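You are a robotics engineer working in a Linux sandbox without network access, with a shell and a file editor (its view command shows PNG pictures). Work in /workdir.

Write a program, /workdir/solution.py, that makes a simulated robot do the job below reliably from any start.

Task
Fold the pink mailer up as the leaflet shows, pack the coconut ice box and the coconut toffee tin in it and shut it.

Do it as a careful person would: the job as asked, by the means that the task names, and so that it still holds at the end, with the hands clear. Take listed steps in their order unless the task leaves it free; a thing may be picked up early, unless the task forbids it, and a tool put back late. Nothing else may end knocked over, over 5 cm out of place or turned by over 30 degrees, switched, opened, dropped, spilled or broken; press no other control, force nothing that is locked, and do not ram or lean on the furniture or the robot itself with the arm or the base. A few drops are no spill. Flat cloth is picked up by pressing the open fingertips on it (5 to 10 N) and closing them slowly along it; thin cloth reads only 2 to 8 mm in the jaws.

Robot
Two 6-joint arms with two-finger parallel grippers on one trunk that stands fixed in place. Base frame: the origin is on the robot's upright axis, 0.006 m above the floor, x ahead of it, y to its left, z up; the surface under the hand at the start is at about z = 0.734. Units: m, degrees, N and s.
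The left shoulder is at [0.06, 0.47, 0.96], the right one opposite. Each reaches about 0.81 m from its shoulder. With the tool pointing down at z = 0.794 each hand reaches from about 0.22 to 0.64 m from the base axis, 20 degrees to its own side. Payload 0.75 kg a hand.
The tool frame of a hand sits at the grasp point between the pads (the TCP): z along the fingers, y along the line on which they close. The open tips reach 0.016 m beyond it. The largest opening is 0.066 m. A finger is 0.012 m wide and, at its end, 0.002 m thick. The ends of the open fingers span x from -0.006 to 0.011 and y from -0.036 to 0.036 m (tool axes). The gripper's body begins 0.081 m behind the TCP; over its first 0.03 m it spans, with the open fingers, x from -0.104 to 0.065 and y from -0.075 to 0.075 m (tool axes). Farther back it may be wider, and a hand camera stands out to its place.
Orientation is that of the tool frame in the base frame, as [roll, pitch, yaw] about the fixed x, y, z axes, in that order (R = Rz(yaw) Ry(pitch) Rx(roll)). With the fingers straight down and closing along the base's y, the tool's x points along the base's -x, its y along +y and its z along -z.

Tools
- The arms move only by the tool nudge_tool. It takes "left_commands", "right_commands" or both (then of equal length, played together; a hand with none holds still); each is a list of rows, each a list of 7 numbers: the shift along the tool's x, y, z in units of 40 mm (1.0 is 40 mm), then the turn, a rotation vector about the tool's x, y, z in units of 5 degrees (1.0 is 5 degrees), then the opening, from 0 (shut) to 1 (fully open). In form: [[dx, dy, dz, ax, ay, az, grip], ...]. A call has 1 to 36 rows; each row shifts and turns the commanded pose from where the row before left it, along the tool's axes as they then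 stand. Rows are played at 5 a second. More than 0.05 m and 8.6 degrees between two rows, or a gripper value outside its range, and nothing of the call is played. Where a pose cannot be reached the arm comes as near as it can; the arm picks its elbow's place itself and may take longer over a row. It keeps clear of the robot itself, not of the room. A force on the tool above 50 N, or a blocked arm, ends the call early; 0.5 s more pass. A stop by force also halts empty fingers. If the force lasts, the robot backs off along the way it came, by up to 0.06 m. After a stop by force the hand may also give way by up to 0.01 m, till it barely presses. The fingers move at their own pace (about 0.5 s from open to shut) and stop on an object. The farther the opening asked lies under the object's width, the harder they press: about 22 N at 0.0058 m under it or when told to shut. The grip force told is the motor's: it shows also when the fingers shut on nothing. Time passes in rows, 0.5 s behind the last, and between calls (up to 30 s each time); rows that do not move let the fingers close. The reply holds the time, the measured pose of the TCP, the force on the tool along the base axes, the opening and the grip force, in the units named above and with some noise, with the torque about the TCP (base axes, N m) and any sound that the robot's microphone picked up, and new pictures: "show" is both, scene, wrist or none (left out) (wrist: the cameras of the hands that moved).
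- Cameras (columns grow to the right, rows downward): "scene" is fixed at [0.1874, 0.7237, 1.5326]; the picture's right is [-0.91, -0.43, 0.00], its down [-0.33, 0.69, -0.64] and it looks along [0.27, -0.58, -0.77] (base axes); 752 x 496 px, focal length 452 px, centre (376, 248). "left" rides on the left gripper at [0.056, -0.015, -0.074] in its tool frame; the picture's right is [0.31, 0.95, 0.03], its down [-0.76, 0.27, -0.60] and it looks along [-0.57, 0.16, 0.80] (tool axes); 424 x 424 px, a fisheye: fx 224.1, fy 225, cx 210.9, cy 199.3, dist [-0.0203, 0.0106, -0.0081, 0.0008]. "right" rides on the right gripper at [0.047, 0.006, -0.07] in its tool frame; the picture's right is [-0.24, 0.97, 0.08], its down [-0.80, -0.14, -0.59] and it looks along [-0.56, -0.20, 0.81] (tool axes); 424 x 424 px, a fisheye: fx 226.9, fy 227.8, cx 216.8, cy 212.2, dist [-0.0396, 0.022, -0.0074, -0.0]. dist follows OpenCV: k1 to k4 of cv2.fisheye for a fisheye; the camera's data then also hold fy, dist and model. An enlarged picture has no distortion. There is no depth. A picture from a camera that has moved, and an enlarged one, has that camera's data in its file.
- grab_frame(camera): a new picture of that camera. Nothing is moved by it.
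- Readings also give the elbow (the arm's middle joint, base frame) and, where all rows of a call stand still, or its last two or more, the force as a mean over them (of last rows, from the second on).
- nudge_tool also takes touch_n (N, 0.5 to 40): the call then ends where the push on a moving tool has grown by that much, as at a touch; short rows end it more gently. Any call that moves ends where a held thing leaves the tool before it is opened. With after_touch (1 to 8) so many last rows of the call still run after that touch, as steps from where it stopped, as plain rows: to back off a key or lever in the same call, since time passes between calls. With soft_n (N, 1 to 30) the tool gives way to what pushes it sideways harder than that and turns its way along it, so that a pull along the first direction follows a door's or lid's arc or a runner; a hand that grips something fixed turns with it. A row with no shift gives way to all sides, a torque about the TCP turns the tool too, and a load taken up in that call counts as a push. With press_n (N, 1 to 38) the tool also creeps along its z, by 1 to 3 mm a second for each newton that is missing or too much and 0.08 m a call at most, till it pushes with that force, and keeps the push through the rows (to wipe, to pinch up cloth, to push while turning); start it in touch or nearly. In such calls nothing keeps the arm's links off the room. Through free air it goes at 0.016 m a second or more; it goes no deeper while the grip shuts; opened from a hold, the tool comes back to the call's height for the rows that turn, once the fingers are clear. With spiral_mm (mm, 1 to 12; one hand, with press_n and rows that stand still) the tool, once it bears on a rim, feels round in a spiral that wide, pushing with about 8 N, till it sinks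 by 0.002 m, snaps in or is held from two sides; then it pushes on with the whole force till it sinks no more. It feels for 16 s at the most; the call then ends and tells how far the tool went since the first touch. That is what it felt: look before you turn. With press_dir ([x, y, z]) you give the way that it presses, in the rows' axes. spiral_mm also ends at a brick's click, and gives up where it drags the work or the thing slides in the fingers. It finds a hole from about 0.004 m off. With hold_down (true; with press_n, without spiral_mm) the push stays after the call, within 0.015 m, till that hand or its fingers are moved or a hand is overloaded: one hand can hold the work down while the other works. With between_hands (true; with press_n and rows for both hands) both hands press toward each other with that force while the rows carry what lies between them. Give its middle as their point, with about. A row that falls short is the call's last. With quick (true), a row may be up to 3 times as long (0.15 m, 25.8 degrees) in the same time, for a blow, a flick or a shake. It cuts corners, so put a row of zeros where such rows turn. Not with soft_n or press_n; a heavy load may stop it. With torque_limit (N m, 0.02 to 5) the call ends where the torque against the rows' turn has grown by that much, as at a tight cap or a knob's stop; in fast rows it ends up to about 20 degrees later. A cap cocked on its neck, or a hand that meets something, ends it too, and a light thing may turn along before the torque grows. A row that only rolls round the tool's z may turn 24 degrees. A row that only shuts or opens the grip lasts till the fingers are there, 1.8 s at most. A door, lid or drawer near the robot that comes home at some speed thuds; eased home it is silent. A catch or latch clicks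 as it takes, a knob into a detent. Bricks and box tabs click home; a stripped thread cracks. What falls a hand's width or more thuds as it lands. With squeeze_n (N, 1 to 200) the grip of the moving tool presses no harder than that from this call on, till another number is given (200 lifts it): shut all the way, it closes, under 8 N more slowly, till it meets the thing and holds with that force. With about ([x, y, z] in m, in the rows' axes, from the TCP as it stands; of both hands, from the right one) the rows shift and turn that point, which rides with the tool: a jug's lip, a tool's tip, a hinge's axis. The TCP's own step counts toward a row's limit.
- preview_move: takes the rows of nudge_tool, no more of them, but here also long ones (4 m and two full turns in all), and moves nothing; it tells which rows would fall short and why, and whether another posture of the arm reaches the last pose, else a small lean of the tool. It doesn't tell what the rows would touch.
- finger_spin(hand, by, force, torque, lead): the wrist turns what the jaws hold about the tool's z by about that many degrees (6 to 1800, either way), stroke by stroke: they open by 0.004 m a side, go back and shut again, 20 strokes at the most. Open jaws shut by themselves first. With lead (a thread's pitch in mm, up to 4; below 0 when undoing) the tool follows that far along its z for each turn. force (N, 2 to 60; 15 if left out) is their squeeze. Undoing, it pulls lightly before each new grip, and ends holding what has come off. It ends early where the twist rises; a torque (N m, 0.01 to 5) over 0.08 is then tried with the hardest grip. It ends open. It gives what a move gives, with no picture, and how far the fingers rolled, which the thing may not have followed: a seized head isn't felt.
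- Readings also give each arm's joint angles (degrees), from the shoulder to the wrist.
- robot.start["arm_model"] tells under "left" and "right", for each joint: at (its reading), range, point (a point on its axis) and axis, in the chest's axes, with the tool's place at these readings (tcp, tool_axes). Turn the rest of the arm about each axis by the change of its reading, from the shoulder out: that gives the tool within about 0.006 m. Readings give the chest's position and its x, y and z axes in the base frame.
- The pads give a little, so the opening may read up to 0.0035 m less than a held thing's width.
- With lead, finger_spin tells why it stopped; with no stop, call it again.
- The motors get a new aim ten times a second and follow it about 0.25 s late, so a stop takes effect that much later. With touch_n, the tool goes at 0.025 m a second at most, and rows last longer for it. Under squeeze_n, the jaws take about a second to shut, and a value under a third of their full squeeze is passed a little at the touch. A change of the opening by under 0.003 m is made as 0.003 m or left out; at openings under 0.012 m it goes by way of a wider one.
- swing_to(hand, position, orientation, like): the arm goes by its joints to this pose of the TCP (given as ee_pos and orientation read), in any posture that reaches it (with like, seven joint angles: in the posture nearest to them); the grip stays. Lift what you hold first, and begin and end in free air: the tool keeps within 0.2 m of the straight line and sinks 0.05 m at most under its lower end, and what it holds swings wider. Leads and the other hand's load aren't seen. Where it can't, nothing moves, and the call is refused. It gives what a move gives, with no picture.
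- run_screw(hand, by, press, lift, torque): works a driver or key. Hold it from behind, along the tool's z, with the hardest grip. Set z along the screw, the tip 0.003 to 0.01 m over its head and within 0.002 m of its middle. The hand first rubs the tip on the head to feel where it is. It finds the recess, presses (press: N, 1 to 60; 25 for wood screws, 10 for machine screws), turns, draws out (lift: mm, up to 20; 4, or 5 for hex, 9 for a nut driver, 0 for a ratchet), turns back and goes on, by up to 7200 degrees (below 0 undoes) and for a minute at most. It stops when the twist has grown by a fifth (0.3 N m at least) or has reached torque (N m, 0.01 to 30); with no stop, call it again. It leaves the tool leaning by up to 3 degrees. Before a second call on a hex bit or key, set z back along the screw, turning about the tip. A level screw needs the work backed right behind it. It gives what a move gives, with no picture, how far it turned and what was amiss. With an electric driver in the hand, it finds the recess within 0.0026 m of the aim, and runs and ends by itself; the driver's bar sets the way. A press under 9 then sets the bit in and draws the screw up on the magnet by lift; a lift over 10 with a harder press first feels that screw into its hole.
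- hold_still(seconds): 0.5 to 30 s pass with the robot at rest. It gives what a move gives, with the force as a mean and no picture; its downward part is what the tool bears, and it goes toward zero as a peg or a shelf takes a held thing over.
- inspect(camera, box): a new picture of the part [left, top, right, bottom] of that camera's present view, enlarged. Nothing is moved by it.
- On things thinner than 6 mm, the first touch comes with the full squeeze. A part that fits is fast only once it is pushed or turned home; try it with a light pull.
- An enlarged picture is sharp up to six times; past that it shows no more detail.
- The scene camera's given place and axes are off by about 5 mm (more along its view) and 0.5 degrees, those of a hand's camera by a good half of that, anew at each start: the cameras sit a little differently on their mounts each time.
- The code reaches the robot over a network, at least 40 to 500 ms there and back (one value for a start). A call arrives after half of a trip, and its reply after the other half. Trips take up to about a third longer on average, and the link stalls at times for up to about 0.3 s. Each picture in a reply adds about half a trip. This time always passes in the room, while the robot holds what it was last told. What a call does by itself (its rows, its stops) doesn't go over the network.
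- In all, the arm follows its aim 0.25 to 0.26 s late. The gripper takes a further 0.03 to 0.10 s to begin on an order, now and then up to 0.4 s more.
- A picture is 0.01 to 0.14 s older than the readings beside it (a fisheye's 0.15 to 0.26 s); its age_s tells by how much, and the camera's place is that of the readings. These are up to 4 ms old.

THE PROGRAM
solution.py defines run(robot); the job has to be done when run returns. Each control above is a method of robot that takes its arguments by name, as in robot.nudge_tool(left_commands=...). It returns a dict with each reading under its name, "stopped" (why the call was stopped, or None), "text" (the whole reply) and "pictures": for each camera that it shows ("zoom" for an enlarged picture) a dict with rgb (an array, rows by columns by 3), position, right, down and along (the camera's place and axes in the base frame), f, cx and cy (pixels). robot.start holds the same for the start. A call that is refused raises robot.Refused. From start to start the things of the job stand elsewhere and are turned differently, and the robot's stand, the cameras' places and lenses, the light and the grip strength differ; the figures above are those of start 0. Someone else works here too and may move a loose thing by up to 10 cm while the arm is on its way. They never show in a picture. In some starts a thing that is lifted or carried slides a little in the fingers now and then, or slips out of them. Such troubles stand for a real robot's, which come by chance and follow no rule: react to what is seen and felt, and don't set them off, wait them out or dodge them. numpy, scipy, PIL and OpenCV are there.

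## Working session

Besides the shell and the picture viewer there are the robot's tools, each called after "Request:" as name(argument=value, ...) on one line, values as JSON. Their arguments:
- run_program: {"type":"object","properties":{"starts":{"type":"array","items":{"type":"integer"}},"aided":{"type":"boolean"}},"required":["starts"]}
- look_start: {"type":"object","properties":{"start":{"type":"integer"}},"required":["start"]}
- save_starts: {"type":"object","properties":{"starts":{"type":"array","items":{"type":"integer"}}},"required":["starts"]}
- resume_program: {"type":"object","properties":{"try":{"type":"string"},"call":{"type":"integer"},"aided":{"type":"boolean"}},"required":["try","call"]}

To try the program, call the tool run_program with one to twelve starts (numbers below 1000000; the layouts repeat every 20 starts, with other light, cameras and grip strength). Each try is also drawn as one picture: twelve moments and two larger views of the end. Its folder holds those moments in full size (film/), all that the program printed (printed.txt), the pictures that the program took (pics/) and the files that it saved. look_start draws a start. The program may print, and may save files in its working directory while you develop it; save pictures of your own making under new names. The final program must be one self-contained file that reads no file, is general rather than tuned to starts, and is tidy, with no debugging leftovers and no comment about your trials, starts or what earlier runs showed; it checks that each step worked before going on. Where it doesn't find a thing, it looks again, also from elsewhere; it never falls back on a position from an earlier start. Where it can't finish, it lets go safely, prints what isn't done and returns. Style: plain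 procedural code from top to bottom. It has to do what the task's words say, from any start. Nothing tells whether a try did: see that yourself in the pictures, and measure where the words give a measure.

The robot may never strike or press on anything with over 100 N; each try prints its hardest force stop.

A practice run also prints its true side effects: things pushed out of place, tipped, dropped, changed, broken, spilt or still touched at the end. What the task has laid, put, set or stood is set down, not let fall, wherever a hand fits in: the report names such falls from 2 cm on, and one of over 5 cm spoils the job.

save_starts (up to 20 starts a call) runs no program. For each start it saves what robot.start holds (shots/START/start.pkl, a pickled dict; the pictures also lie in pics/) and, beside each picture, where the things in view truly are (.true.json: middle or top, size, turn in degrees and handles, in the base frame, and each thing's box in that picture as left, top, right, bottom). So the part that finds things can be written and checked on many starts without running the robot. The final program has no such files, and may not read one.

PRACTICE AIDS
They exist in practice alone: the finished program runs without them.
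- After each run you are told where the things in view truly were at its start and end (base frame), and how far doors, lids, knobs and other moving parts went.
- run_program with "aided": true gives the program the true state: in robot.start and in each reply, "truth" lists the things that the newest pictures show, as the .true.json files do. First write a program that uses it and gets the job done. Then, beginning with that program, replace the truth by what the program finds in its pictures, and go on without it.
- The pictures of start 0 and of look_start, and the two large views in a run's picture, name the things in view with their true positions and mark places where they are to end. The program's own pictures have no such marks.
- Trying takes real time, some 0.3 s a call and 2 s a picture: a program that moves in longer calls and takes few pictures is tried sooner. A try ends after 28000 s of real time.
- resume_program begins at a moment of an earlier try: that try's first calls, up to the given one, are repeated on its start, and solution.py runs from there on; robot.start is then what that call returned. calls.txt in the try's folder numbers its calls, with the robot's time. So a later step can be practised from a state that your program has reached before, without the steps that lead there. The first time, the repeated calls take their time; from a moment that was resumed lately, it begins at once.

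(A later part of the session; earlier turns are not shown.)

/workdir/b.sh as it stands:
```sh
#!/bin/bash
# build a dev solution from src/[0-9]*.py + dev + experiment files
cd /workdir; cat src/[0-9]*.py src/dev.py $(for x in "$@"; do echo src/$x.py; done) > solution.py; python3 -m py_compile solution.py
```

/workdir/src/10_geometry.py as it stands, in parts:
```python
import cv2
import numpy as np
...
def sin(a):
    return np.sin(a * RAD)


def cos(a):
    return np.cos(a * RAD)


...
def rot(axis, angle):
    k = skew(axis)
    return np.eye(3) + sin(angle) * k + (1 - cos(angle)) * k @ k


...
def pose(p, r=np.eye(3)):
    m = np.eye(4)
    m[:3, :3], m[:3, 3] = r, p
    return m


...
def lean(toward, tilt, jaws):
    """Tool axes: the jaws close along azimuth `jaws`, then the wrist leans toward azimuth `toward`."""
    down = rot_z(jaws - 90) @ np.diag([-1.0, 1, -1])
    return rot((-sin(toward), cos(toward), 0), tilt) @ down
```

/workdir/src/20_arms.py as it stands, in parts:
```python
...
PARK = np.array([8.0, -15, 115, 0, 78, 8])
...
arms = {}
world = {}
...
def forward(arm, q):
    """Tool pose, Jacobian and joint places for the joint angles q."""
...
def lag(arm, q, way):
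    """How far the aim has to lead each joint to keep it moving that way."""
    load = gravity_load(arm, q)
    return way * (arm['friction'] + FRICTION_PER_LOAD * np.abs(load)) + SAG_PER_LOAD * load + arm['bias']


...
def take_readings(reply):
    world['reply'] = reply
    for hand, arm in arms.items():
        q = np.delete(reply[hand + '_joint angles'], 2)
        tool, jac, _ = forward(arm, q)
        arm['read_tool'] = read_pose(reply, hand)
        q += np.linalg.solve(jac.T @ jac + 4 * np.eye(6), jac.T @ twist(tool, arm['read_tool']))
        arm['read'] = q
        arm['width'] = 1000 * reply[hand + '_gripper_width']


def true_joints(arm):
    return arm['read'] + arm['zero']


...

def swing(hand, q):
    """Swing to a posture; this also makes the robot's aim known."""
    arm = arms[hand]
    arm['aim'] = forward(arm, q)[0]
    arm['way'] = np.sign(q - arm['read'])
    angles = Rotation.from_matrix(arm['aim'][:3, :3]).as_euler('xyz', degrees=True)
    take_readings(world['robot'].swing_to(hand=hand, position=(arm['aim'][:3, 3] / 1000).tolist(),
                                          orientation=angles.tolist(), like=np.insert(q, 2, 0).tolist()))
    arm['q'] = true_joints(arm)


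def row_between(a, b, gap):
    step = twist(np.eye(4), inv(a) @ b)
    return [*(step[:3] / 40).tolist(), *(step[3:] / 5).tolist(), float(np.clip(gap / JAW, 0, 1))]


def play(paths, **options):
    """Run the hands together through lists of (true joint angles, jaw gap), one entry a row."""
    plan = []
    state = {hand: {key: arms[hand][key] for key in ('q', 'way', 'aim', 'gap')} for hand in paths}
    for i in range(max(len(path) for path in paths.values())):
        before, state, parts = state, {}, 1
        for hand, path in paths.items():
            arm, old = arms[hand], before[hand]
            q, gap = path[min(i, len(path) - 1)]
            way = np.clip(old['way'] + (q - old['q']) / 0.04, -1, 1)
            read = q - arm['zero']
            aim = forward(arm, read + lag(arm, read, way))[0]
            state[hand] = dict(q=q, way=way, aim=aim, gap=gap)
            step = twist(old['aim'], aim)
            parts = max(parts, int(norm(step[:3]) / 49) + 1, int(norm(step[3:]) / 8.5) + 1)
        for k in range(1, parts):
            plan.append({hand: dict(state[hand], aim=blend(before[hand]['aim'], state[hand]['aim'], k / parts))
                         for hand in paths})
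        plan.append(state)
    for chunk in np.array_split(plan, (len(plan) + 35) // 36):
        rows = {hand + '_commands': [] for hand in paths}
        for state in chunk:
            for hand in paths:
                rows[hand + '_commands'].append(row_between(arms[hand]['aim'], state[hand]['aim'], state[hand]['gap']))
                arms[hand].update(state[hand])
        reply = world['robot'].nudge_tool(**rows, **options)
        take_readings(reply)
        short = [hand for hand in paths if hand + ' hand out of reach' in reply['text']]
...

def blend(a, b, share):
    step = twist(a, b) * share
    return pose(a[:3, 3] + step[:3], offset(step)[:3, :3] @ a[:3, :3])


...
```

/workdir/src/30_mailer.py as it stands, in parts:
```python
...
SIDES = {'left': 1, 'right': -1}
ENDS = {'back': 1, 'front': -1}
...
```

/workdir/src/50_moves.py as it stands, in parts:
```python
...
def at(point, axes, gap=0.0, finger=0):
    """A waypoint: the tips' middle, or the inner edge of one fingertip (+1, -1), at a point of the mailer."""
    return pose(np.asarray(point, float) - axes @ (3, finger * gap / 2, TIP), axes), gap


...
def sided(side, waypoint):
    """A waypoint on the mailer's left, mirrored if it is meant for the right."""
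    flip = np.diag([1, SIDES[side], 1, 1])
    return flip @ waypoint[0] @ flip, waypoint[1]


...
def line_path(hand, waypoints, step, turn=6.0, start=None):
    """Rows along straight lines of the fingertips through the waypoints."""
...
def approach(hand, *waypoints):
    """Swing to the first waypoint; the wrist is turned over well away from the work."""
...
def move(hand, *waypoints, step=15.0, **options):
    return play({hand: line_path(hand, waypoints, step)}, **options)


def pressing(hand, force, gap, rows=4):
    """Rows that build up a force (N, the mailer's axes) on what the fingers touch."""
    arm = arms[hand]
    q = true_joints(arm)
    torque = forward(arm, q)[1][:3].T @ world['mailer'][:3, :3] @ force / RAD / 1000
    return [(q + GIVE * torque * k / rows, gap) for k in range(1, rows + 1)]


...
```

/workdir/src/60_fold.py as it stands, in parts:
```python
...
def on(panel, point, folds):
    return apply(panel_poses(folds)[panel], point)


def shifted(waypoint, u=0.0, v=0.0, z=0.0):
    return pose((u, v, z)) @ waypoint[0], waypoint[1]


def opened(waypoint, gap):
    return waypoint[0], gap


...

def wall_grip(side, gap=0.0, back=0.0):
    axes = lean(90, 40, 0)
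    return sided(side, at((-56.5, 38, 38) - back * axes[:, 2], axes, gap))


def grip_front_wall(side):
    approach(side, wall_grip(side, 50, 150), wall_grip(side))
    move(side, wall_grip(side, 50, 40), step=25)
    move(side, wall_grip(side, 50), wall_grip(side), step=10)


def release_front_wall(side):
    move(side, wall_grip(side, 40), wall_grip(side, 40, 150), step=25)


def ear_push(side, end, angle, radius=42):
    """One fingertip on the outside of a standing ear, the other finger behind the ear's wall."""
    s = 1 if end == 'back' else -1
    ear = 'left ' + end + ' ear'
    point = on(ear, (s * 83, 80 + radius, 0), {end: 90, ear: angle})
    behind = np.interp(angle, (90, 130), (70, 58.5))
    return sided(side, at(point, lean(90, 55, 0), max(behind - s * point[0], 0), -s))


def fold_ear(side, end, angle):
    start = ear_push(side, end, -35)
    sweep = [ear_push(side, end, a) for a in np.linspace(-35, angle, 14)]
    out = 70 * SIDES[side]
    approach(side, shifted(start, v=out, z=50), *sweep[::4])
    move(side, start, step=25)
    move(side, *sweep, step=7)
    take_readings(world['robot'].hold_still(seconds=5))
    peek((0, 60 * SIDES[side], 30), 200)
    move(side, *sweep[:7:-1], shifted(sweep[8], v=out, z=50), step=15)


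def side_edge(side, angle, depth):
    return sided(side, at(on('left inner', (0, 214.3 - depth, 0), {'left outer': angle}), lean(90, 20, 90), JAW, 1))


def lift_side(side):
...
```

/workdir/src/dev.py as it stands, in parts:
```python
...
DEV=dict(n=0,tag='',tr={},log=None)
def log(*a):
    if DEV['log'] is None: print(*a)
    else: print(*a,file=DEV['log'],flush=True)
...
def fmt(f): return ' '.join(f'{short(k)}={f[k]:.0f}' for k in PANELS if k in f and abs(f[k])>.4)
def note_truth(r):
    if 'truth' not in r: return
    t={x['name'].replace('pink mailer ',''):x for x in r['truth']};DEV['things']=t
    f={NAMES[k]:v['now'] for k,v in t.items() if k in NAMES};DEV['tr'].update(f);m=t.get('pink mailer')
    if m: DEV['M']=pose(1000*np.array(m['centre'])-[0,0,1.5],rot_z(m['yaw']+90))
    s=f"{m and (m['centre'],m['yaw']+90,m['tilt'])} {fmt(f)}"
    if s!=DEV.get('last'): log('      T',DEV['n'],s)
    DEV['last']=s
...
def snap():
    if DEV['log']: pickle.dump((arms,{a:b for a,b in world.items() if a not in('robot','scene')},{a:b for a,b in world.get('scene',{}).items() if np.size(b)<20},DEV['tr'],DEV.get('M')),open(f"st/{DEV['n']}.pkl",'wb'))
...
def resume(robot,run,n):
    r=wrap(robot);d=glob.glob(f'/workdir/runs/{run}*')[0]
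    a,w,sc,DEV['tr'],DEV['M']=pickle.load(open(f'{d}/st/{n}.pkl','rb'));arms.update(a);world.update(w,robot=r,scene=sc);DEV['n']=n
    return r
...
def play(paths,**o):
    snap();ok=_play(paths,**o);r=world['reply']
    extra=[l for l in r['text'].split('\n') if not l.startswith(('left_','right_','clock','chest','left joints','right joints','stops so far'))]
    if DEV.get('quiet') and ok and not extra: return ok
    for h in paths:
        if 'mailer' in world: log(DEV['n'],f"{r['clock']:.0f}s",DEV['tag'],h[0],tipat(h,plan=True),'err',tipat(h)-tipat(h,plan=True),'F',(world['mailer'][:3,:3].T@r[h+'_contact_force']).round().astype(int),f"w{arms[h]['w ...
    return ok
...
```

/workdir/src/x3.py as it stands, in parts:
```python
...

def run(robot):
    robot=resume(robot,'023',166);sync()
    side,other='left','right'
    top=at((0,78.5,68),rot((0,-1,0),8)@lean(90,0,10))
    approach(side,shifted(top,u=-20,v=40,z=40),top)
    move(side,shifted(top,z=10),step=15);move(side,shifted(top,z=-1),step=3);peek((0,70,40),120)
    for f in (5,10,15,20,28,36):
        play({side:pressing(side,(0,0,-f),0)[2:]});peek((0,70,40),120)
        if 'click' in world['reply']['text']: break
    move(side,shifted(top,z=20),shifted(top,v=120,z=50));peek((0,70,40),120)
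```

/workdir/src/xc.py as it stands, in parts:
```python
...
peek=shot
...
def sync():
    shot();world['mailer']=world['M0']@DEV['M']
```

Request:
resume_program(try="023_start18", call=166, aided=true)

```text
start 18: the program crashed; ended at 377 s after 0 calls; force stops 0; side effects: gift front is still touched; picture: runs/024_start18/film.png
truly, at the start (base frame, m): pink mailer middle [0.323, 0.063, 0.733], turned -85.0 degrees; coconut ice box middle [0.456, -0.249, 0.745], turned -77.0 degrees; pink mailer inside top [0.327, 0.063, 0.734], turned -85.0 degrees; coconut toffee tin middle [0.392, -0.268, 0.745], turned -129.0 degrees; black sweets tray middle [0.434, -0.258, 0.737], turned -94.0 degrees; pink mailer back wall middle [0.411, 0.071, 0.733], turned to -0.0 degrees (shut 90.0, open 0.0); pink mailer left outer wall middle [0.312, 0.177, 0.733], turned to -0.0 degrees (shut 90.0, open 0.0); pink mailer left back ear middle [0.399, 0.175, 0.733], turned to 0.0 degrees (shut 90.0, open 0.0); pink mailer front wall middle [0.236, 0.054, 0.733], turned to 0.0 degrees (shut 90.0, open 0.0); pink mailer left wall top middle [0.309, 0.212, 0.733], turned to 0.0 degrees (shut 90.0, open 0.0); pink mailer left front ear middle [0.227, 0.159, 0.733], turned to -0.0 degrees (shut 90.0, open 0.0); pink mailer left inner wall middle [0.306, 0.246, 0.733], turned to 0.0 degrees (shut 90.0, open 0.0); pink mailer right inner wall middle [0.34, -0.121, 0.733], turned to 0.0 degrees (shut 90.0, open 0.0); pink mailer right outer wall middle [0.334, -0.052, 0.733], turned to -0.0 degrees (shut 90.0, open 0.0); pink mailer right back ear middle [0.419, -0.034, 0.733], turned to 0.0 degrees (shut 90.0, open 0.0); pink mailer lid middle [0.497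, 0.079, 0.733], turned to -0.0 degrees (shut 90.0, open 0.0)
truly, at the end (base frame, m): pink mailer middle [0.389, 0.071, 0.733], turned -86.0 degrees; coconut ice box middle [0.456, -0.249, 0.745], turned -77.0 degrees; pink mailer inside top [0.393, 0.072, 0.734], turned -86.0 degrees; coconut toffee tin middle [0.392, -0.268, 0.745], turned -129.0 degrees; pink mailer front wall middle [0.332, 0.067, 0.764], turned to 89.8 degrees (shut 90.0, open 0.0); pink mailer right front ear middle [0.33, -0.036, 0.763], turned to -24.0 degrees (shut 90.0, open 0.0); pink mailer right outer wall middle [0.397, -0.043, 0.733], turned to 0.5 degrees (shut 90.0, open 0.0); pink mailer left lid wing middle [0.45, 0.171, 0.85], turned to 1.4 degrees (shut 90.0, open 0.0); pink mailer right wall top middle [0.4, -0.078, 0.733], turned to 1.2 degrees (shut 90.0, open 0.0); pink mailer back wall middle [0.448, 0.076, 0.764], turned to 84.2 degrees (shut 90.0, open 0.0); pink mailer left front ear middle [0.351, 0.149, 0.763], turned to 89.5 degrees (shut 90.0, open 0.0); pink mailer right back ear middle [0.463, -0.027, 0.762], turned to -16.8 degrees (shut 90.0, open 0.0); pink mailer left inner wall middle [0.383, 0.148, 0.767], turned to 105.6 degrees (shut 90.0, open 0.0); pink mailer left wall top middle [0.383, 0.151, 0.797], turned to 73.5 degrees (shut 90.0, open 0.0); pink mailer left outer wall middle [0.382, 0.155, 0.765], turned to 89.8 degrees (shut 90.0, open 0.0); pink mailer right lid wing middle [0.464, -0.018, 0.85], turned to 0.1 degrees (shut 90.0, open 0.0)
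truly, parts that move: pink mailer back wall turns from 90 (shut) to 0 (open) degrees: -0 at the start, -0 to 84.2 on the way, 84.2 at the end; pink mailer left outer wall turns from 90 (shut) to 0 (open) degrees: -0 at the start, -0 to 90.4 on the way, 89.8 at the end; pink mailer left back ear turns from 90 (shut) to 0 (open) degrees: 0 at the start, 0 to 0 on the way, 0 at the end; pink mailer front wall turns from 90 (shut) to 0 (open) degrees: 0 at the start, 0 to 89.9 on the way, 89.8 at the end; pink mailer left wall top turns from 90 (shut) to 0 (open) degrees: 0 at the start, 0 to 73.6 on the way, 73.5 at the end; pink mailer left front ear turns from 90 (shut) to 0 (open) degrees: -0 at the start, -0 to 90 on the way, 89.5 at the end; pink mailer left inner wall turns from 90 (shut) to 0 (open) degrees: 0 at the start, 0 to 111 on the way, 105.6 at the end; pink mailer right inner wall turns from 90 (shut) to 0 (open) degrees: 0 at the start, 0 to 0 on the way, 0 at the end
Traceback (most recent call last):
  File "solution.py", line 799, in run
    robot=resume(robot,'023',166);sync()
  File "solution.py", line 745, in resume
    a,w,sc,DEV['tr'],DEV['M']=pickle.load(open(f'{d}/st/{n}.pkl','rb'));arms.update(a);world.update(w,robot=r,scene=sc);DEV['n']=n
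                                          ~~~~^^^^^^^^^^^^^^^^^^^^^^^^
FileNotFoundError: [Errno 2] No such file or directory: '/workdir/runs/023_start18/st/166.pkl'
```

```bash
cd /workdir && W=300 ./L; ./M 3 450
```

```text
/workdir/runs/024_start18
```

View /workdir/my/a.png

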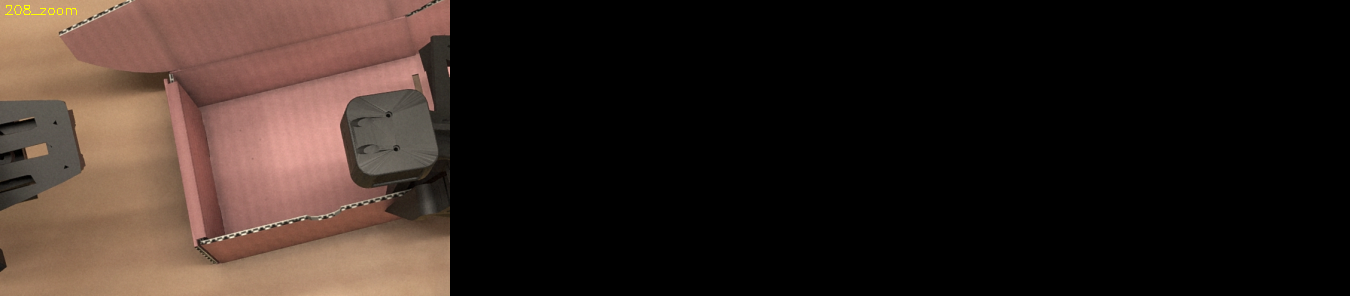

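```bash
cd /workdir && sed -i "s/'023',166/'023',165/" src/x3.py && ./b.sh xc x3
```

```text
(no output)
```

Request:
resume_program(try="023_start18", call=165, aided=true)

```text
start 18: the program ran to its end; ended at 388 s after 11 calls; force stops 0; side effects: gift front is still touched; picture: runs/025_start18/film.png
truly, at the start (base frame, m): pink mailer middle [0.323, 0.063, 0.733], turned -85.0 degrees; coconut ice box middle [0.456, -0.249, 0.745], turned -77.0 degrees; pink mailer inside top [0.327, 0.063, 0.734], turned -85.0 degrees; coconut toffee tin middle [0.392, -0.268, 0.745], turned -129.0 degrees; black sweets tray middle [0.434, -0.258, 0.737], turned -94.0 degrees; pink mailer back wall middle [0.411, 0.071, 0.733], turned to -0.0 degrees (shut 90.0, open 0.0); pink mailer left outer wall middle [0.312, 0.177, 0.733], turned to -0.0 degrees (shut 90.0, open 0.0); pink mailer left back ear middle [0.399, 0.175, 0.733], turned to 0.0 degrees (shut 90.0, open 0.0); pink mailer front wall middle [0.236, 0.054, 0.733], turned to 0.0 degrees (shut 90.0, open 0.0); pink mailer left wall top middle [0.309, 0.212, 0.733], turned to 0.0 degrees (shut 90.0, open 0.0); pink mailer left front ear middle [0.227, 0.159, 0.733], turned to -0.0 degrees (shut 90.0, open 0.0); pink mailer left inner wall middle [0.306, 0.246, 0.733], turned to 0.0 degrees (shut 90.0, open 0.0); pink mailer right inner wall middle [0.34, -0.121, 0.733], turned to 0.0 degrees (shut 90.0, open 0.0); pink mailer right outer wall middle [0.334, -0.052, 0.733], turned to -0.0 degrees (shut 90.0, open 0.0); pink mailer right back ear middle [0.419, -0.034, 0.733], turned to 0.0 degrees (shut 90.0, open 0.0); pink mailer lid middle [0.497, 0.079, 0.733], turned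 to -0.0 degrees (shut 90.0, open 0.0)
truly, at the end (base frame, m): pink mailer middle [0.389, 0.071, 0.733], turned -86.0 degrees; coconut ice box middle [0.456, -0.249, 0.745], turned -77.0 degrees; pink mailer inside top [0.393, 0.072, 0.734], turned -86.0 degrees; coconut toffee tin middle [0.392, -0.268, 0.745], turned -129.0 degrees; pink mailer front wall middle [0.332, 0.067, 0.764], turned to 89.8 degrees (shut 90.0, open 0.0); pink mailer right front ear middle [0.33, -0.036, 0.763], turned to -24.0 degrees (shut 90.0, open 0.0); pink mailer right outer wall middle [0.397, -0.043, 0.733], turned to 0.5 degrees (shut 90.0, open 0.0); pink mailer left lid wing middle [0.443, 0.171, 0.851], turned to 1.4 degrees (shut 90.0, open 0.0); pink mailer back wall middle [0.446, 0.075, 0.764], turned to 87.9 degrees (shut 90.0, open 0.0); pink mailer right wall top middle [0.4, -0.078, 0.733], turned to 1.2 degrees (shut 90.0, open 0.0); pink mailer left front ear middle [0.352, 0.149, 0.763], turned to 89.5 degrees (shut 90.0, open 0.0); pink mailer left wall top middle [0.383, 0.151, 0.796], turned to 80.8 degrees (shut 90.0, open 0.0); pink mailer right back ear middle [0.461, -0.028, 0.763], turned to -16.8 degrees (shut 90.0, open 0.0); pink mailer left inner wall middle [0.383, 0.148, 0.766], turned to 98.4 degrees (shut 90.0, open 0.0); pink mailer left outer wall middle [0.383, 0.155, 0.765], turned to 89.6 degrees (shut 90.0, open 0.0); pink mailer right lid wing middle [0.457, -0.019, 0.851], turned to 0.1 degrees (shut 90.0, open 0.0)
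truly, parts that move: pink mailer back wall turns from 90 (shut) to 0 (open) degrees: -0 at the start, -0 to 87.9 on the way, 87.9 at the end; pink mailer left outer wall turns from 90 (shut) to 0 (open) degrees: -0 at the start, -0 to 90.4 on the way, 89.6 at the end; pink mailer left back ear turns from 90 (shut) to 0 (open) degrees: 0 at the start, 0 to 89.5 on the way, 89.5 at the end; pink mailer front wall turns from 90 (shut) to 0 (open) degrees: 0 at the start, 0 to 89.9 on the way, 89.8 at the end; pink mailer left wall top turns from 90 (shut) to 0 (open) degrees: 0 at the start, 0 to 80.8 on the way, 80.8 at the end; pink mailer left front ear turns from 90 (shut) to 0 (open) degrees: -0 at the start, -0 to 90 on the way, 89.5 at the end; pink mailer left inner wall turns from 90 (shut) to 0 (open) degrees: 0 at the start, 0 to 111 on the way, 98.4 at the end; pink mailer right inner wall turns from 90 (shut) to 0 (open) degrees: 0 at the start, 0 to 0 on the way, 0 at the end
```

```bash
cd /workdir && W=200 ./L; ./M 3 450
```

```text
/workdir/runs/025_start18
      T 166 ([0.389, 0.071, 0.733], 4.0, 0) front=90 back=84 LFE=90 LO=90 LT=74 LI=106 LW=1 RFE=-24 RBE=-17 RO=0 RT=1
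168 380s  l [-0.  78.5 78. ] err [-0.4  2.2  0.2] F [-3  4  1] w0.0 [ 49  28  97 -11  50 -19] 
169 382s  l [ 0.  78.5 67. ] err [ 0.2  0.3 -0.1] F [0 0 2] w0.0 [ 49  29  97 -11  49 -19] 
      T 170 ([0.389, 0.071, 0.733], 4.0, 0) front=90 back=84 lid=-0 LFE=90 LO=90 LT=74 LI=106 LW=1 RFE=-24 RBE=-17 RO=0 RT=1
171 383s  l [-1.9 81.5 61.9] err [ 2.2 -3.   4.3] F [0 1 5] w0.0 [ 49  30  97 -11  48 -19] 
      T 172 ([0.389, 0.071, 0.733], 4.0, 0) front=90 back=84 lid=-0 LFE=90 LO=90 LT=79 LI=100 LW=1 RFE=-24 RBE=-17 RO=0 RT=1
173 384s  l [-4.1 83.9 56.1] err [ 4.4 -5.7 10.1] F [ 1 -2 13] w0.0 [ 49  30  97 -12  48 -18] ['heard: click, click']
      T 174 ([0.389, 0.071, 0.733], 4.0, 0) front=90 back=88 lid=-0 LFE=90 LO=90 LT=81 LI=98 LW=1 RFE=-24 RBE=-17 RO=0 RT=1
175 388s  l [ -0.  198.5 118. ] err [ 0.4 -1.8 -0.3] F [ 4 -4 -1] w0.0 [ 37  11 116 -10  47 -31] 
      T 176 ([0.389, 0.071, 0.733], 4.0, 0) front=90 back=88 LFE=90 LO=90 LT=81 LI=98 LW=1 RFE=-24 RBE=-17 RO=0 RT=1
```

```bash
cd /workdir
python3 - <<'E'
s=open('src/20_arms.py').read()
a=s.index('def swing(');b=s.index('def row_between')
s=s[:a]+'''def swing_aim(hand, aim, like):
    angles = Rotation.from_matrix(aim[:3, :3]).as_euler('xyz', degrees=True)
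    take_readings(world['robot'].swing_to(hand=hand, position=(aim[:3, 3] / 1000).tolist(),
                                          orientation=angles.tolist(), like=np.insert(like, 2, 0).tolist()))
    arms[hand]['aim'] = aim


def swing(hand, q):
    """Swing to a posture; this also makes the robot's aim known."""
    arm = arms[hand]
    read = q - arm['zero']
    way = np.clip((read - arm['read']) / 0.5, -1, 1)
    swing_aim(hand, forward(arm, read + lag(arm, read, way))[0], read)
    arm.update(q=q, way=way)


'''+s[b:]
a=s.index('    for chunk in np.array_split');b=s.index('def blend')
s=s[:a]+'''    while plan:
        chunk = plan[:36 if len(plan) > 72 or len(plan) <= 36 else len(plan) // 2]
        rows = {}
        for hand in paths:
            aims = [arms[hand]['aim']] + [state[hand]['aim'] for state in chunk]
            rows[hand + '_commands'] = [row_between(a, b, state[hand]['gap'])
                                        for a, b, state in zip(aims, aims[1:], chunk)]
        reply = world['robot'].nudge_tool(**rows, **options)
        take_readings(reply)
        let_go = re.search(r'stopped in row (\\d+).*left the tool', reply['text'])
        if let_go:
            chunk = chunk[:int(let_go.group(1))]
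        for hand in paths:
            arms[hand].update(chunk[-1][hand])
        if let_go:
            for hand in paths:
                swing_aim(hand, arms[hand]['aim'], arms[hand]['read'])
        elif reply['stopped'] or 'hand out of reach' in reply['text']:
            for hand in paths:
                swing(hand, true_joints(arms[hand]))
            return False
        plan = plan[len(chunk):]
    return True


'''+s[b:]
s=s.replace("    world['reply'] = reply\n","    world['reply'] = reply\n    world['clicks'] = world.get('clicks', 0) + reply['text'].count('click')\n")
open('src/20_arms.py','w').write(s)
s=open('src/10_geometry.py').read()
s=s.replace('import cv2','import re\n\nimport cv2',1);open('src/10_geometry.py','w').write(s)
s=open('src/50_moves.py').read()
s=s.replace('''    read = q - arm['zero']
    if read[4] * arm['read'][4] < 0 or abs(read[3] - arm['read'][3]) > 110:
        swing(hand, np.r_[PARK[:3], arm['read'][3:]])
        swing(hand, np.r_[PARK[:3], read[3:]])
    swing(hand, read + lag(arm, read, np.sign(read - arm['read'])))
    arm['q'] = q
''','''    if q[4] * arm['q'][4] < 0 or np.abs(q - arm['q'])[3:].max() > 110:
        swing(hand, np.r_[PARK[:3], arm['q'][3:]])
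        swing(hand, np.r_[PARK[:3], q[3:]])
    swing(hand, q)
''');open('src/50_moves.py','w').write(s)
s=open('src/dev.py').read()
s=s.replace("""                note_truth(r)
""","""                note_truth(r);snap()
            elif name!='preview_move':
                extra=[l for l in r['text'].split('\\n') if not l.startswith(('left_','right_','clock','chest','left joints','right joints','stops so far'))]
                if extra and name=='nudge_tool' or r['stopped'] or 'heard' in r['text']: log('   !',DEV['n'],str(extra)[:230])
""")
s=s.replace("""    extra=[l for l in r['text'].split('\\n') if not l.startswith(('left_','right_','clock','chest','left joints','right joints','stops so far'))]
    if DEV.get('quiet') and ok and not extra: return ok""","    if DEV.get('quiet') and ok: return ok").replace(",str(extra)[:230] if extra else '')",")")
open('src/dev.py','w').write(s)
s=open('src/60_fold.py').read()
s=s[:s.index('def wall_grip')]+'''def wall_grip(side, gap=0.0, back=0.0):
    axes = lean(90, 30, 180)
    return sided(side, at((-56.5, 38, 45) - back * axes[:, 2], axes, gap))


def grip_front_wall(side):
    approach(side, shifted(wall_grip(side, 50, 90), v=40 * SIDES[side]), wall_grip(side))
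    move(side, wall_grip(side, 50, 35), step=25)
    move(side, wall_grip(side, 50), wall_grip(side), step=10)


def release_front_wall(side):
    move(side, wall_grip(side, 30), wall_grip(side, 30, 40), shifted(wall_grip(side, 30, 90), v=60 * SIDES[side]), step=25)


def ear_push(side, end, angle):
    """One fingertip on the outside of a standing ear; at the front the other finger backs the wall."""
    ear = 'left ' + end + ' ear'
    point = on(ear, (ENDS[end] * 83, 122, 0), {end: 90, ear: angle})
    if end == 'back':
        return sided(side, at(point, lean(110, 55, 20), np.interp(angle, (80, 150), (0, 62)), 1))
    behind = np.interp(angle, (90, 130), (70, 58.5))
    return sided(side, at(point, lean(90, 55, 0), max(behind + point[0], 0), 1))


def fold_ear(side, end, angle):
    sweep = [ear_push(side, end, a) for a in np.linspace(-45, angle, 14)]
    out = 70 * SIDES[side]
    approach(side, shifted(sweep[0], v=out, z=50), *sweep[::4])
    move(side, sweep[0], step=25)
    move(side, *sweep, step=7)
    take_readings(world['robot'].hold_still(seconds=5))
    peek((0, 60 * SIDES[side], 30), 200)
    move(side, *sweep[:7:-1], shifted(opened(sweep[8], 0), v=out, z=50), step=15)


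def tilted(side, waypoint, angle):
    """A waypoint taken along as this side of the mailer is tipped up."""
    s = SIDES[side]
    return pose((0, -214 * s, 0), rot((s, 0, 0), angle)) @ pose((0, 214 * s, 0)) @ waypoint[0], waypoint[1]


def side_axes(outward, forward):
    return rot((0, -1, 0), forward) @ lean(90, outward, 90)


def side_edge(side, angle, clear=0):
    edge = on('left inner', (0, 214.3, 0), {'left outer': angle})
    return sided(side, at(edge + (0, 2 + clear, -20), side_axes(24, 0)))


def side_push(side, roll, radius, outward, forward):
    """One fingertip on the inner wall, the other finger behind the outer wall."""
    top = min(0.8 * roll, 90)
    point = on('left inner', (0, 153.3 + radius, 0), {'left outer': 90, 'left top': top, 'left inner': roll - top})
    across, up = 86.5 - point[1], 65 - point[2]
    gap = across / cos(outward) if outward > 0 else across * cos(outward) - min(up, 25) * sin(outward)
    return sided(side, at(point, side_axes(outward, forward), gap, -1))


def raise_side(side):
    other = OTHER[side]
    rise = [side_edge(side, angle) for angle in (22, 35, 50, 65, 80, 90)]
    approach(side, shifted(rise[0], v=50 * SIDES[side], z=40), *rise, side_push(side, 180, 55, -11, 20))
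    move(other, tilted(side, wall_grip(other), 7), step=5)
    move(side, side_edge(side, 22, 8))
    play({other: line_path(other, [wall_grip(other)], 3), side: line_path(side, rise[:1], 1)})
    move(side, *rise[1:], step=8)
    peek((0, 90 * SIDES[side], 50), 200)


def roll_side(side):
    roll = [side_push(side, *key) for key in ((30, 44, 22, 6), (60, 46, 19, 12), (90, 48, 16, 18), (115, 50, 10, 20),
                                              (140, 52, 0, 20), (157, 55, -11, 20))]
    home = sided(side, at((0, 82, 13), side_axes(-11, 20)))
    move(side, *roll[:3], step=6)
    move(side, *roll[3:], step=4)
    move(side, home, step=3)
    for _ in range(5):
        peek((0, 70 * SIDES[side], 40), 200)
        if arms[side]['width'] < 12:
            break
        wider = opened(home, arms[side]['width'] + 9)
        move(side, wider, wider, home)
    down = shifted(opened(home, 14), v=10 * SIDES[side], z=-10)
    move(side, opened(down, 0), down, down, down, step=5)
    peek((0, 70 * SIDES[side], 40), 200)
    out = opened(home, 35)
    move(side, opened(home, 14), out, shifted(out, u=-25, v=-8 * SIDES[side], z=80), step=12)


def seat_side(side):
    top = sided(side, at((0, 78.5, 67), lean(180, 8, 10)))
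    move(side, shifted(top, u=-25, v=20 * SIDES[side], z=35), shifted(top, z=10))
    move(side, top, step=3)
    play({side: pressing(side, (0, 0, -25), 0)})
    peek((0, 70 * SIDES[side], 40), 200)
    move(side, top, shifted(top, z=20), shifted(top, u=-30, v=100 * SIDES[side], z=60))
'''
open('src/60_fold.py','w').write(s)
s=open('src/30_mailer.py').read()
s=s.replace("ENDS =","OTHER = {'left': 'right', 'right': 'left'}\nENDS =");open('src/30_mailer.py','w').write(s)
open('src/x3.py','w').write('''def run(robot):
    robot=resume(robot,'025',175);sync()
    release_front_wall('right');sync();grip_front_wall('left');sync()
    fold_ear('right','back',168);fold_ear('right','front',160);sync()
    raise_side('right');roll_side('right');sync();seat_side('right');sync()
    release_front_wall('left');sync()
''')
E
./b.sh xc x3
```

```text
(no output)
```

Request:
resume_program(try="025_start18", call=175, aided=true)

```text
start 18: the program ran to its end; ended at 497 s after 60 calls; force stops 1, the hardest at 50 N; side effects: none; picture: runs/026_start18/film.png
truly, at the start (base frame, m): pink mailer middle [0.323, 0.063, 0.733], turned -85.0 degrees; coconut ice box middle [0.456, -0.249, 0.745], turned -77.0 degrees; pink mailer inside top [0.327, 0.063, 0.734], turned -85.0 degrees; coconut toffee tin middle [0.392, -0.268, 0.745], turned -129.0 degrees; black sweets tray middle [0.434, -0.258, 0.737], turned -94.0 degrees; pink mailer back wall middle [0.411, 0.071, 0.733], turned to -0.0 degrees (shut 90.0, open 0.0); pink mailer left outer wall middle [0.312, 0.177, 0.733], turned to -0.0 degrees (shut 90.0, open 0.0); pink mailer left back ear middle [0.399, 0.175, 0.733], turned to 0.0 degrees (shut 90.0, open 0.0); pink mailer front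 wall middle [0.236, 0.054, 0.733], turned to 0.0 degrees (shut 90.0, open 0.0); pink mailer left wall top middle [0.309, 0.212, 0.733], turned to 0.0 degrees (shut 90.0, open 0.0); pink mailer left front ear middle [0.227, 0.159, 0.733], turned to -0.0 degrees (shut 90.0, open 0.0); pink mailer left inner wall middle [0.306, 0.246, 0.733], turned to 0.0 degrees (shut 90.0, open 0.0); pink mailer right inner wall middle [0.34, -0.121, 0.733], turned to 0.0 degrees (shut 90.0, open 0.0); pink mailer right outer wall middle [0.334, -0.052, 0.733], turned to -0.0 degrees (shut 90.0, open 0.0); pink mailer right back ear middle [0.419, -0.034, 0.733], turned to 0.0 degrees (shut 90.0, open 0.0); pink mailer lid middle [0.497, 0.079, 0.733], turned to -0.0 degrees (shut 90.0, open 0.0)
truly, at the end (base frame, m): pink mailer middle [0.438, 0.029, 0.733], turned -121.0 degrees; coconut ice box middle [0.455, -0.251, 0.745], turned -76.0 degrees; pink mailer inside top [0.441, 0.026, 0.734], turned -121.0 degrees; coconut toffee tin middle [0.391, -0.272, 0.745], turned -128.0 degrees; pink mailer right inner wall middle [0.388, -0.055, 0.8], turned to 1.5 degrees (shut 90.0, open 0.0); pink mailer right lid wing middle [0.439, -0.083, 0.851], turned to 0.1 degrees (shut 90.0, open 0.0); pink mailer right wall top middle [0.374, -0.079, 0.779], turned to 96.7 degrees (shut 90.0, open 0.0); pink mailer left lid wing middle [0.537, 0.08, 0.851], turned to 1.2 degrees (shut 90.0, open 0.0); pink mailer left wall top middle [0.479, 0.097, 0.796], turned to 81.3 degrees (shut 90.0, open 0.0); pink mailer left front ear middle [0.451, 0.114, 0.764], turned to 89.5 degrees (shut 90.0, open 0.0); pink mailer right front ear middle [0.325, -0.021, 0.762], turned to -34.0 degrees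 (shut 90.0, open 0.0); pink mailer left outer wall middle [0.481, 0.1, 0.765], turned to 89.6 degrees (shut 90.0, open 0.0); pink mailer right outer wall middle [0.384, -0.062, 0.755], turned to 44.9 degrees (shut 90.0, open 0.0); pink mailer left inner wall middle [0.477, 0.094, 0.766], turned to 98.0 degrees (shut 90.0, open 0.0); pink mailer right back ear middle [0.446, -0.094, 0.763], turned to -32.2 degrees (shut 90.0, open 0.0); pink mailer tuck flap middle [0.49, -0.003, 0.933], turned to -0.0 degrees (shut 90.0, open 0.0)
truly, parts that move: pink mailer back wall turns from 90 (shut) to 0 (open) degrees: -0 at the start, -0 to 88.9 on the way, 88.9 at the end; pink mailer left outer wall turns from 90 (shut) to 0 (open) degrees: -0 at the start, -0 to 89.9 on the way, 89.6 at the end; pink mailer left back ear turns from 90 (shut) to 0 (open) degrees: 0 at the start, 0 to 89.5 on the way, 89.5 at the end; pink mailer front wall turns from 90 (shut) to 0 (open) degrees: 0 at the start, 0 to 91.2 on the way, 87.4 at the end; pink mailer left wall top turns from 90 (shut) to 0 (open) degrees: 0 at the start, 0 to 81.3 on the way, 81.3 at the end; pink mailer left front ear turns from 90 (shut) to 0 (open) degrees: -0 at the start, -0 to 89.8 on the way, 89.5 at the end; pink mailer left inner wall turns from 90 (shut) to 0 (open) degrees: 0 at the start, 0 to 105.6 on the way, 98 at the end; pink mailer right inner wall turns from 90 (shut) to 0 (open) degrees: 0 at the start, -7 to 10.2 on the way, 1.5 at the end
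```

```bash
cd /workdir && W=200 ./L; ./M 4 340
```

```text
/workdir/runs/026_start18
      T 176 ([0.389, 0.071, 0.733], 4.0, 0) front=90 back=88 LFE=90 LO=90 LT=81 LI=98 LW=1 RFE=-24 RBE=-17 RO=0 RT=1
   ! 177 ['stopped in row 20 (right hand): the arm was blocked; the commanded pose is now the measured one']
178 394s  r [-47.3 -26.6  72.2] err [0.  0.2 0.1] F [1 2 1] w21.3 [54 38 91 43 24 23]
      T 179 ([0.405, 0.043, 0.748], -43.0, 15) front=91 back=88 lid=-1 LFE=90 LO=90 LT=81 LI=98 RFE=-24 RBE=-17 RO=3 RT=1
181 398s  l [-56.5  55.5  75.3] err [1.5 0.4 3.1] F [1 0 1] w50.1 [34 39 80 29 70 70]
182 401s  l [-56.5  38.   45. ] err [ 0.5 -4.5  0.6] F [-1 -2  3] w5.0 [36 42 82 31 65 70]
      T 183 ([0.398, 0.045, 0.751], -41.0, 11) front=91 back=88 lid=-2 LFE=90 LO=90 LT=81 LI=98 RFE=-24 RBE=-17 RO=0 RT=1
   ! 184 ['stopped (right hand): the force on the tool passed its limit at 50 N (the readings are from after the stop); the commanded pose is now the measured one']
   ! 185 ['stopped (right hand): the arm was blocked; the commanded pose is now the measured one']
187 408s  r [  87.3 -108.6   28. ] err [-0.7 -1.8  0.7] F [ 0 -4  3] w0.0 [ 58  33 122  45 -35 -22]
188 414s  r [ 17.2 -28.6  28. ] err [  0.5 -12.  -14.8] F [  5 -27   5] w60.2 [ 65  43 100  74 -30 -49]
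      T 190 ([0.448, 0.065, 0.754], -40.0, 3) front=88 back=89 LFE=90 LO=90 LT=81 LI=98 RFE=-62 RBE=-16 RO=-2 RT=-1
191 424s  r [  12.2 -153.4   78. ] err [ 2.1 -0.3  0.3] F [-1  5 -4] w0.0 [ 72  23 128  69 -38 -34]
   ! 193 ["right hand out of reach, approached as far as the arm can: row 1 (row 1: the arm would meet the robot's body; short by 0.021 m and 1.0 degrees)"]
194 427s  r [ -88.9 -175.2   80.6] err [ 0.5 -0.3 -0.5] F [ 0 -1 -2] w0.0 [ 81  21 130  54 -33 -28]
   ! 195 ["right hand out of reach, approached as far as the arm can: row 1 (row 1: the arm would meet the robot's body; short by 0.007 m and 1.0 degrees)"]
196 429s  r [ -89.3 -174.1   80.8] err [ 1.1 -0.7 -0.9] F [ 1  0 -1] w0.0 [ 81  21 130  54 -33 -28]
      T 198 ([0.419, 0.027, 0.762], -37.0, 3) front=88 back=89 lid=1 LFE=90 LO=90 LT=81 LI=98 LW=1 RFE=-34 RO=-2 RT=-1
   ! 199 ["right hand out of reach, approached as far as the arm can: row 1 (row 1: the arm would meet the robot's body; short by 0.01 m and 1.0 degrees)"]
200 436s  r [ -87.1 -170.6   80.4] err [ 0.9 -0.5 -1. ] F [ 0 -1  0] w14.0 [ 80  22 130  52 -33 -27]
      T 201 ([0.419, 0.027, 0.762], -37.0, 3) front=88 back=89 lid=1 LFE=90 LBE=90 LO=90 LT=81 LI=98 LW=1 RFE=-34 RT=-1
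205 446s  l [-56.5  44.8  66.1] err [16.4 -4.9 13.2] F [ 0 -1 -4] w1.7 [34 40 79 40 66 75]
206 447s  r [   0.  -215.3   29.2] err [ 0.4 -2.6 -1.7] F [-1 -4  1] w0.0 [ 54  16 130   0  11  92]
207 450s  l [-56.5  38.   45. ] err [16.  -4.3 12.8] F [-3  1  1] w1.7 [37 40 79 34 62 81]
207 450s  r [  -0.  -207.3   29.2] err [ 1.1 -4.1 -2.3] F [ 0 -5  1] w0.0 [ 54  17 129  -1  12  92]
208 455s  r [ -0.  -86.8 112.5] err [-0.5 -3.8 -3.4] F [ 0 -9  0] w0.0 [54 23 96  1 38 91]
      T 209 ([0.439, 0.018, 0.78], -29.0, 3) front=88 back=89 LFE=90 LO=90 LT=81 LI=98 RFE=-43 RBE=-43 RO=77 RT=21 RI=9
210 458s  r [  2.6 -57.7  60.4] err [ 1.5 -1.6  0.2] F [  1 -10   2] w58.8 [ 60  38  79 -24  51 108]
   ! 211 ['stopped in row 13 (right hand): the held thing left the tool; the commanded pose is now the measured one']
212 463s  r [ -1.2 -71.8  18. ] err [ 1.2  3.8 12.9] F [ 0 -1  8] w36.7 [ 60  62  40 -17  92 101]
213 464s  r [ -0. -82.  13.] err [-4.  11.3 23.6] F [-3  8  7] w22.7 [ 61  58  46 -17  87 101]
      T 214 ([0.43, 0.027, 0.757], -35.0, 12) front=83 back=89 LFE=90 LO=90 LT=81 LI=98 RFE=-52 RBE=-60 RO=86 RT=159 RI=-7
215 468s  r [ -0. -82.  13.] err [-6.7 13.4 26.9] F [-1  1  7] w22.1 [ 61  57  46 -17  87 101]
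      T 216 ([0.434, 0.029, 0.758], -34.0, 11) front=83 back=89 LFE=90 LO=90 LT=81 LI=98 RFE=-45 RBE=-54 RO=83 RT=160 RI=-5
217 470s  r [ -0. -82.  13.] err [-7.  14.  29.1] F [-1 -4  8] w22.1 [ 61  57  46 -17  87 101]
      T 218 ([0.437, 0.03, 0.76], -33.0, 10) front=83 back=89 LFE=90 LO=90 LT=81 LI=98 RFE=-43 RBE=-51 RO=81 RT=160 RI=-4
219 472s  r [ -0. -82.  13.] err [-7.2 13.5 29. ] F [-1 -4  8] w22.4 [ 61  57  46 -17  87 101]
      T 220 ([0.438, 0.03, 0.76], -33.0, 10) front=84 back=89 LFE=90 LO=90 LT=81 LI=98 RFE=-43 RBE=-50 RO=80 RT=160 RI=-3
221 475s  r [ -0. -82.  13.] err [-7.2 14.3 28.8] F [-3 -1  8] w22.1 [ 61  57  46 -17  87 101]
      T 222 ([0.438, 0.031, 0.76], -33.0, 9) front=84 back=89 LFE=90 LO=90 LT=81 LI=98 RFE=-43 RBE=-50 RO=80 RT=160 RI=-3
223 477s  r [ -0. -82.  13.] err [-7.4 14.6 29.2] F [-3  5  8] w22.1 [ 61  57  46 -17  87 101]
224 479s  r [ -0. -92.   3.] err [-8.9 17.5 35.4] F [-4 10 12] w21.6 [ 61  55  52 -17  84 103]
      T 225 ([0.432, 0.026, 0.757], -33.0, 10) front=83 back=89 LFE=90 LO=90 LT=81 LI=98 RFE=-43 RBE=-50 RO=80 RT=160 RI=-3
226 483s  r [-25. -74.  93.] err [-0.6 -1.1 -1.2] F [  2 -13   0] w35.0 [ 63  59  32 -16 103 100]
      T 227 ([0.438, 0.029, 0.758], -31.0, 4) front=87 back=89 LFE=90 LO=90 LT=81 LI=98 RFE=-34 RO=48 RT=97 RI=2
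228 487s  r [  0.  -78.5  77. ] err [-0.7 -1.3  0.4] F [ -1 -11   0] w0.0 [54 46 59 -7 75  8]
229 489s  r [ -0.  -78.5  67. ] err [ 0.8 -0.3 -0.5] F [0 2 3] w0.0 [54 47 60 -7 73  7]
230 490s  r [ -1.1 -95.2  31.6] err [ 0.8 -0.6  0.9] F [0 0 2] w0.0 [54 49 62 -6 72  7]
      T 231 ([0.438, 0.029, 0.757], -31.0, 4) front=87 back=89 LFE=90 LO=90 LT=81 LI=98 RFE=-34 RBE=-32 RO=30 RT=149 RI=4
232 494s  r [ -30.  -178.5  127. ] err [ 0.5 -1.3  1.3] F [1 8 0] w0.0 [57 22 91 -7 67 11]
      T 233 ([0.438, 0.029, 0.757], -31.0, 4) front=87 back=89 LFE=90 LO=90 LT=81 LI=98 LW=1 RFE=-34 RT=97 RI=2
234 496s  l [-56.5 143.  122.9] err [4.8 4.5 6.7] F [ 0 -1 -3] w30.2 [24 33 78 29 73 81]
      T 235 ([0.438, 0.029, 0.733], -31.0, 0) LFE=90 LO=90 LT=81 LI=98 LW=1 RFE=-34 RBE=-32 RO=45 RT=97 RI=2
```

```bash
cd /workdir && python3 - <<'E'
s=open('src/dev.py').read()
s=s.replace("""    return ok
def shot""","""    if not ok and DEV.get('strict',1) and not DEV.get('quiet'): raise Abort()
    return ok
class Abort(Exception): pass
def shot""")
s+='''
def run(robot):
    try: main(robot)
    except Abort: log('ABORT');shot()
'''
open('src/dev.py','w').write(s)
open('src/x3.py','w').write('''def main(robot):
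    robot=resume(robot,'025',175);sync()
    ax=lean(90,40,0)
    move('right',*[sided('right',at((-56.5,38,38)-b*ax[:,2],ax,30)) for b in (0,0,130)],step=25)
    sync();grip_front_wall('left');sync()
    fold_ear('right','back',168);fold_ear('right','front',160);sync()
    raise_side('right');roll_side('right');sync();seat_side('right');sync()
    release_front_wall('left');sync()
''')
E
./b.sh xc x3
```

```text
(no output)
```

Request:
resume_program(try="025_start18", call=175, aided=true)

```text
start 18: the program ran to its end; ended at 483 s after 46 calls; force stops 0; side effects: none; picture: runs/027_start18/film.png
truly, at the start (base frame, m): pink mailer middle [0.323, 0.063, 0.733], turned -85.0 degrees; coconut ice box middle [0.456, -0.249, 0.745], turned -77.0 degrees; pink mailer inside top [0.327, 0.063, 0.734], turned -85.0 degrees; coconut toffee tin middle [0.392, -0.268, 0.745], turned -129.0 degrees; black sweets tray middle [0.434, -0.258, 0.737], turned -94.0 degrees; pink mailer back wall middle [0.411, 0.071, 0.733], turned to -0.0 degrees (shut 90.0, open 0.0); pink mailer left outer wall middle [0.312, 0.177, 0.733], turned to -0.0 degrees (shut 90.0, open 0.0); pink mailer left back ear middle [0.399, 0.175, 0.733], turned to 0.0 degrees (shut 90.0, open 0.0); pink mailer front wall middle [0.236, 0.054, 0.733], turned to 0.0 degrees (shut 90.0, open 0.0); pink mailer left wall top middle [0.309, 0.212, 0.733], turned to 0.0 degrees (shut 90.0, open 0.0); pink mailer left front ear middle [0.227, 0.159, 0.733], turned to -0.0 degrees (shut 90.0, open 0.0); pink mailer left inner wall middle [0.306, 0.246, 0.733], turned to 0.0 degrees (shut 90.0, open 0.0); pink mailer right inner wall middle [0.34, -0.121, 0.733], turned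 to 0.0 degrees (shut 90.0, open 0.0); pink mailer right outer wall middle [0.334, -0.052, 0.733], turned to -0.0 degrees (shut 90.0, open 0.0); pink mailer right back ear middle [0.419, -0.034, 0.733], turned to 0.0 degrees (shut 90.0, open 0.0); pink mailer lid middle [0.497, 0.079, 0.733], turned to -0.0 degrees (shut 90.0, open 0.0)
truly, at the end (base frame, m): pink mailer middle [0.396, 0.077, 0.733], turned -82.0 degrees; coconut ice box middle [0.456, -0.249, 0.745], turned -77.0 degrees; pink mailer inside top [0.4, 0.078, 0.734], turned -82.0 degrees; coconut toffee tin middle [0.392, -0.268, 0.745], turned -129.0 degrees; pink mailer left wall top middle [0.385, 0.156, 0.796], turned to 80.8 degrees (shut 90.0, open 0.0); pink mailer right lid wing middle [0.471, -0.009, 0.851], turned to -1.3 degrees (shut 90.0, open 0.0); pink mailer left lid wing middle [0.443, 0.18, 0.851], turned to 1.3 degrees (shut 90.0, open 0.0); pink mailer left outer wall middle [0.385, 0.16, 0.765], turned to 89.6 degrees (shut 90.0, open 0.0); pink mailer left inner wall middle [0.386, 0.153, 0.766], turned to 98.4 degrees (shut 90.0, open 0.0); pink mailer right inner wall middle [0.422, -0.105, 0.735], turned to 1.0 degrees (shut 90.0, open 0.0); pink mailer right front ear middle [0.377, -0.01, 0.763], turned to 81.7 degrees (shut 90.0, open 0.0); pink mailer right wall top middle [0.417, -0.071, 0.733], turned to 1.1 degrees (shut 90.0, open 0.0); pink mailer right outer wall middle [0.412, -0.037, 0.733], turned to 0.4 degrees (shut 90.0, open 0.0); pink mailer right back ear middle [0.44, -0.001, 0.764], turned to 82.2 degrees (shut 90.0, open 0.0); pink mailer front wall middle [0.341, 0.069, 0.764], turned to 90.3 degrees (shut 90.0, open 0.0); pink mailer lid middle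 [0.457, 0.086, 0.851], turned to -0.8 degrees (shut 90.0, open 0.0)
truly, parts that move: pink mailer back wall turns from 90 (shut) to 0 (open) degrees: -0 at the start, -0 to 88.3 on the way, 88.3 at the end; pink mailer left outer wall turns from 90 (shut) to 0 (open) degrees: -0 at the start, -0 to 89.6 on the way, 89.6 at the end; pink mailer left back ear turns from 90 (shut) to 0 (open) degrees: 0 at the start, 0 to 0 on the way, 0 at the end; pink mailer front wall turns from 90 (shut) to 0 (open) degrees: 0 at the start, 0 to 90.5 on the way, 90.3 at the end; pink mailer left wall top turns from 90 (shut) to 0 (open) degrees: 0 at the start, 0 to 80.8 on the way, 80.8 at the end; pink mailer left front ear turns from 90 (shut) to 0 (open) degrees: -0 at the start, -0 to 89.5 on the way, 89.5 at the end; pink mailer left inner wall turns from 90 (shut) to 0 (open) degrees: 0 at the start, 0 to 98.4 on the way, 98.4 at the end; pink mailer right inner wall turns from 90 (shut) to 0 (open) degrees: 0 at the start, 0 to 1 on the way, 1 at the end
```

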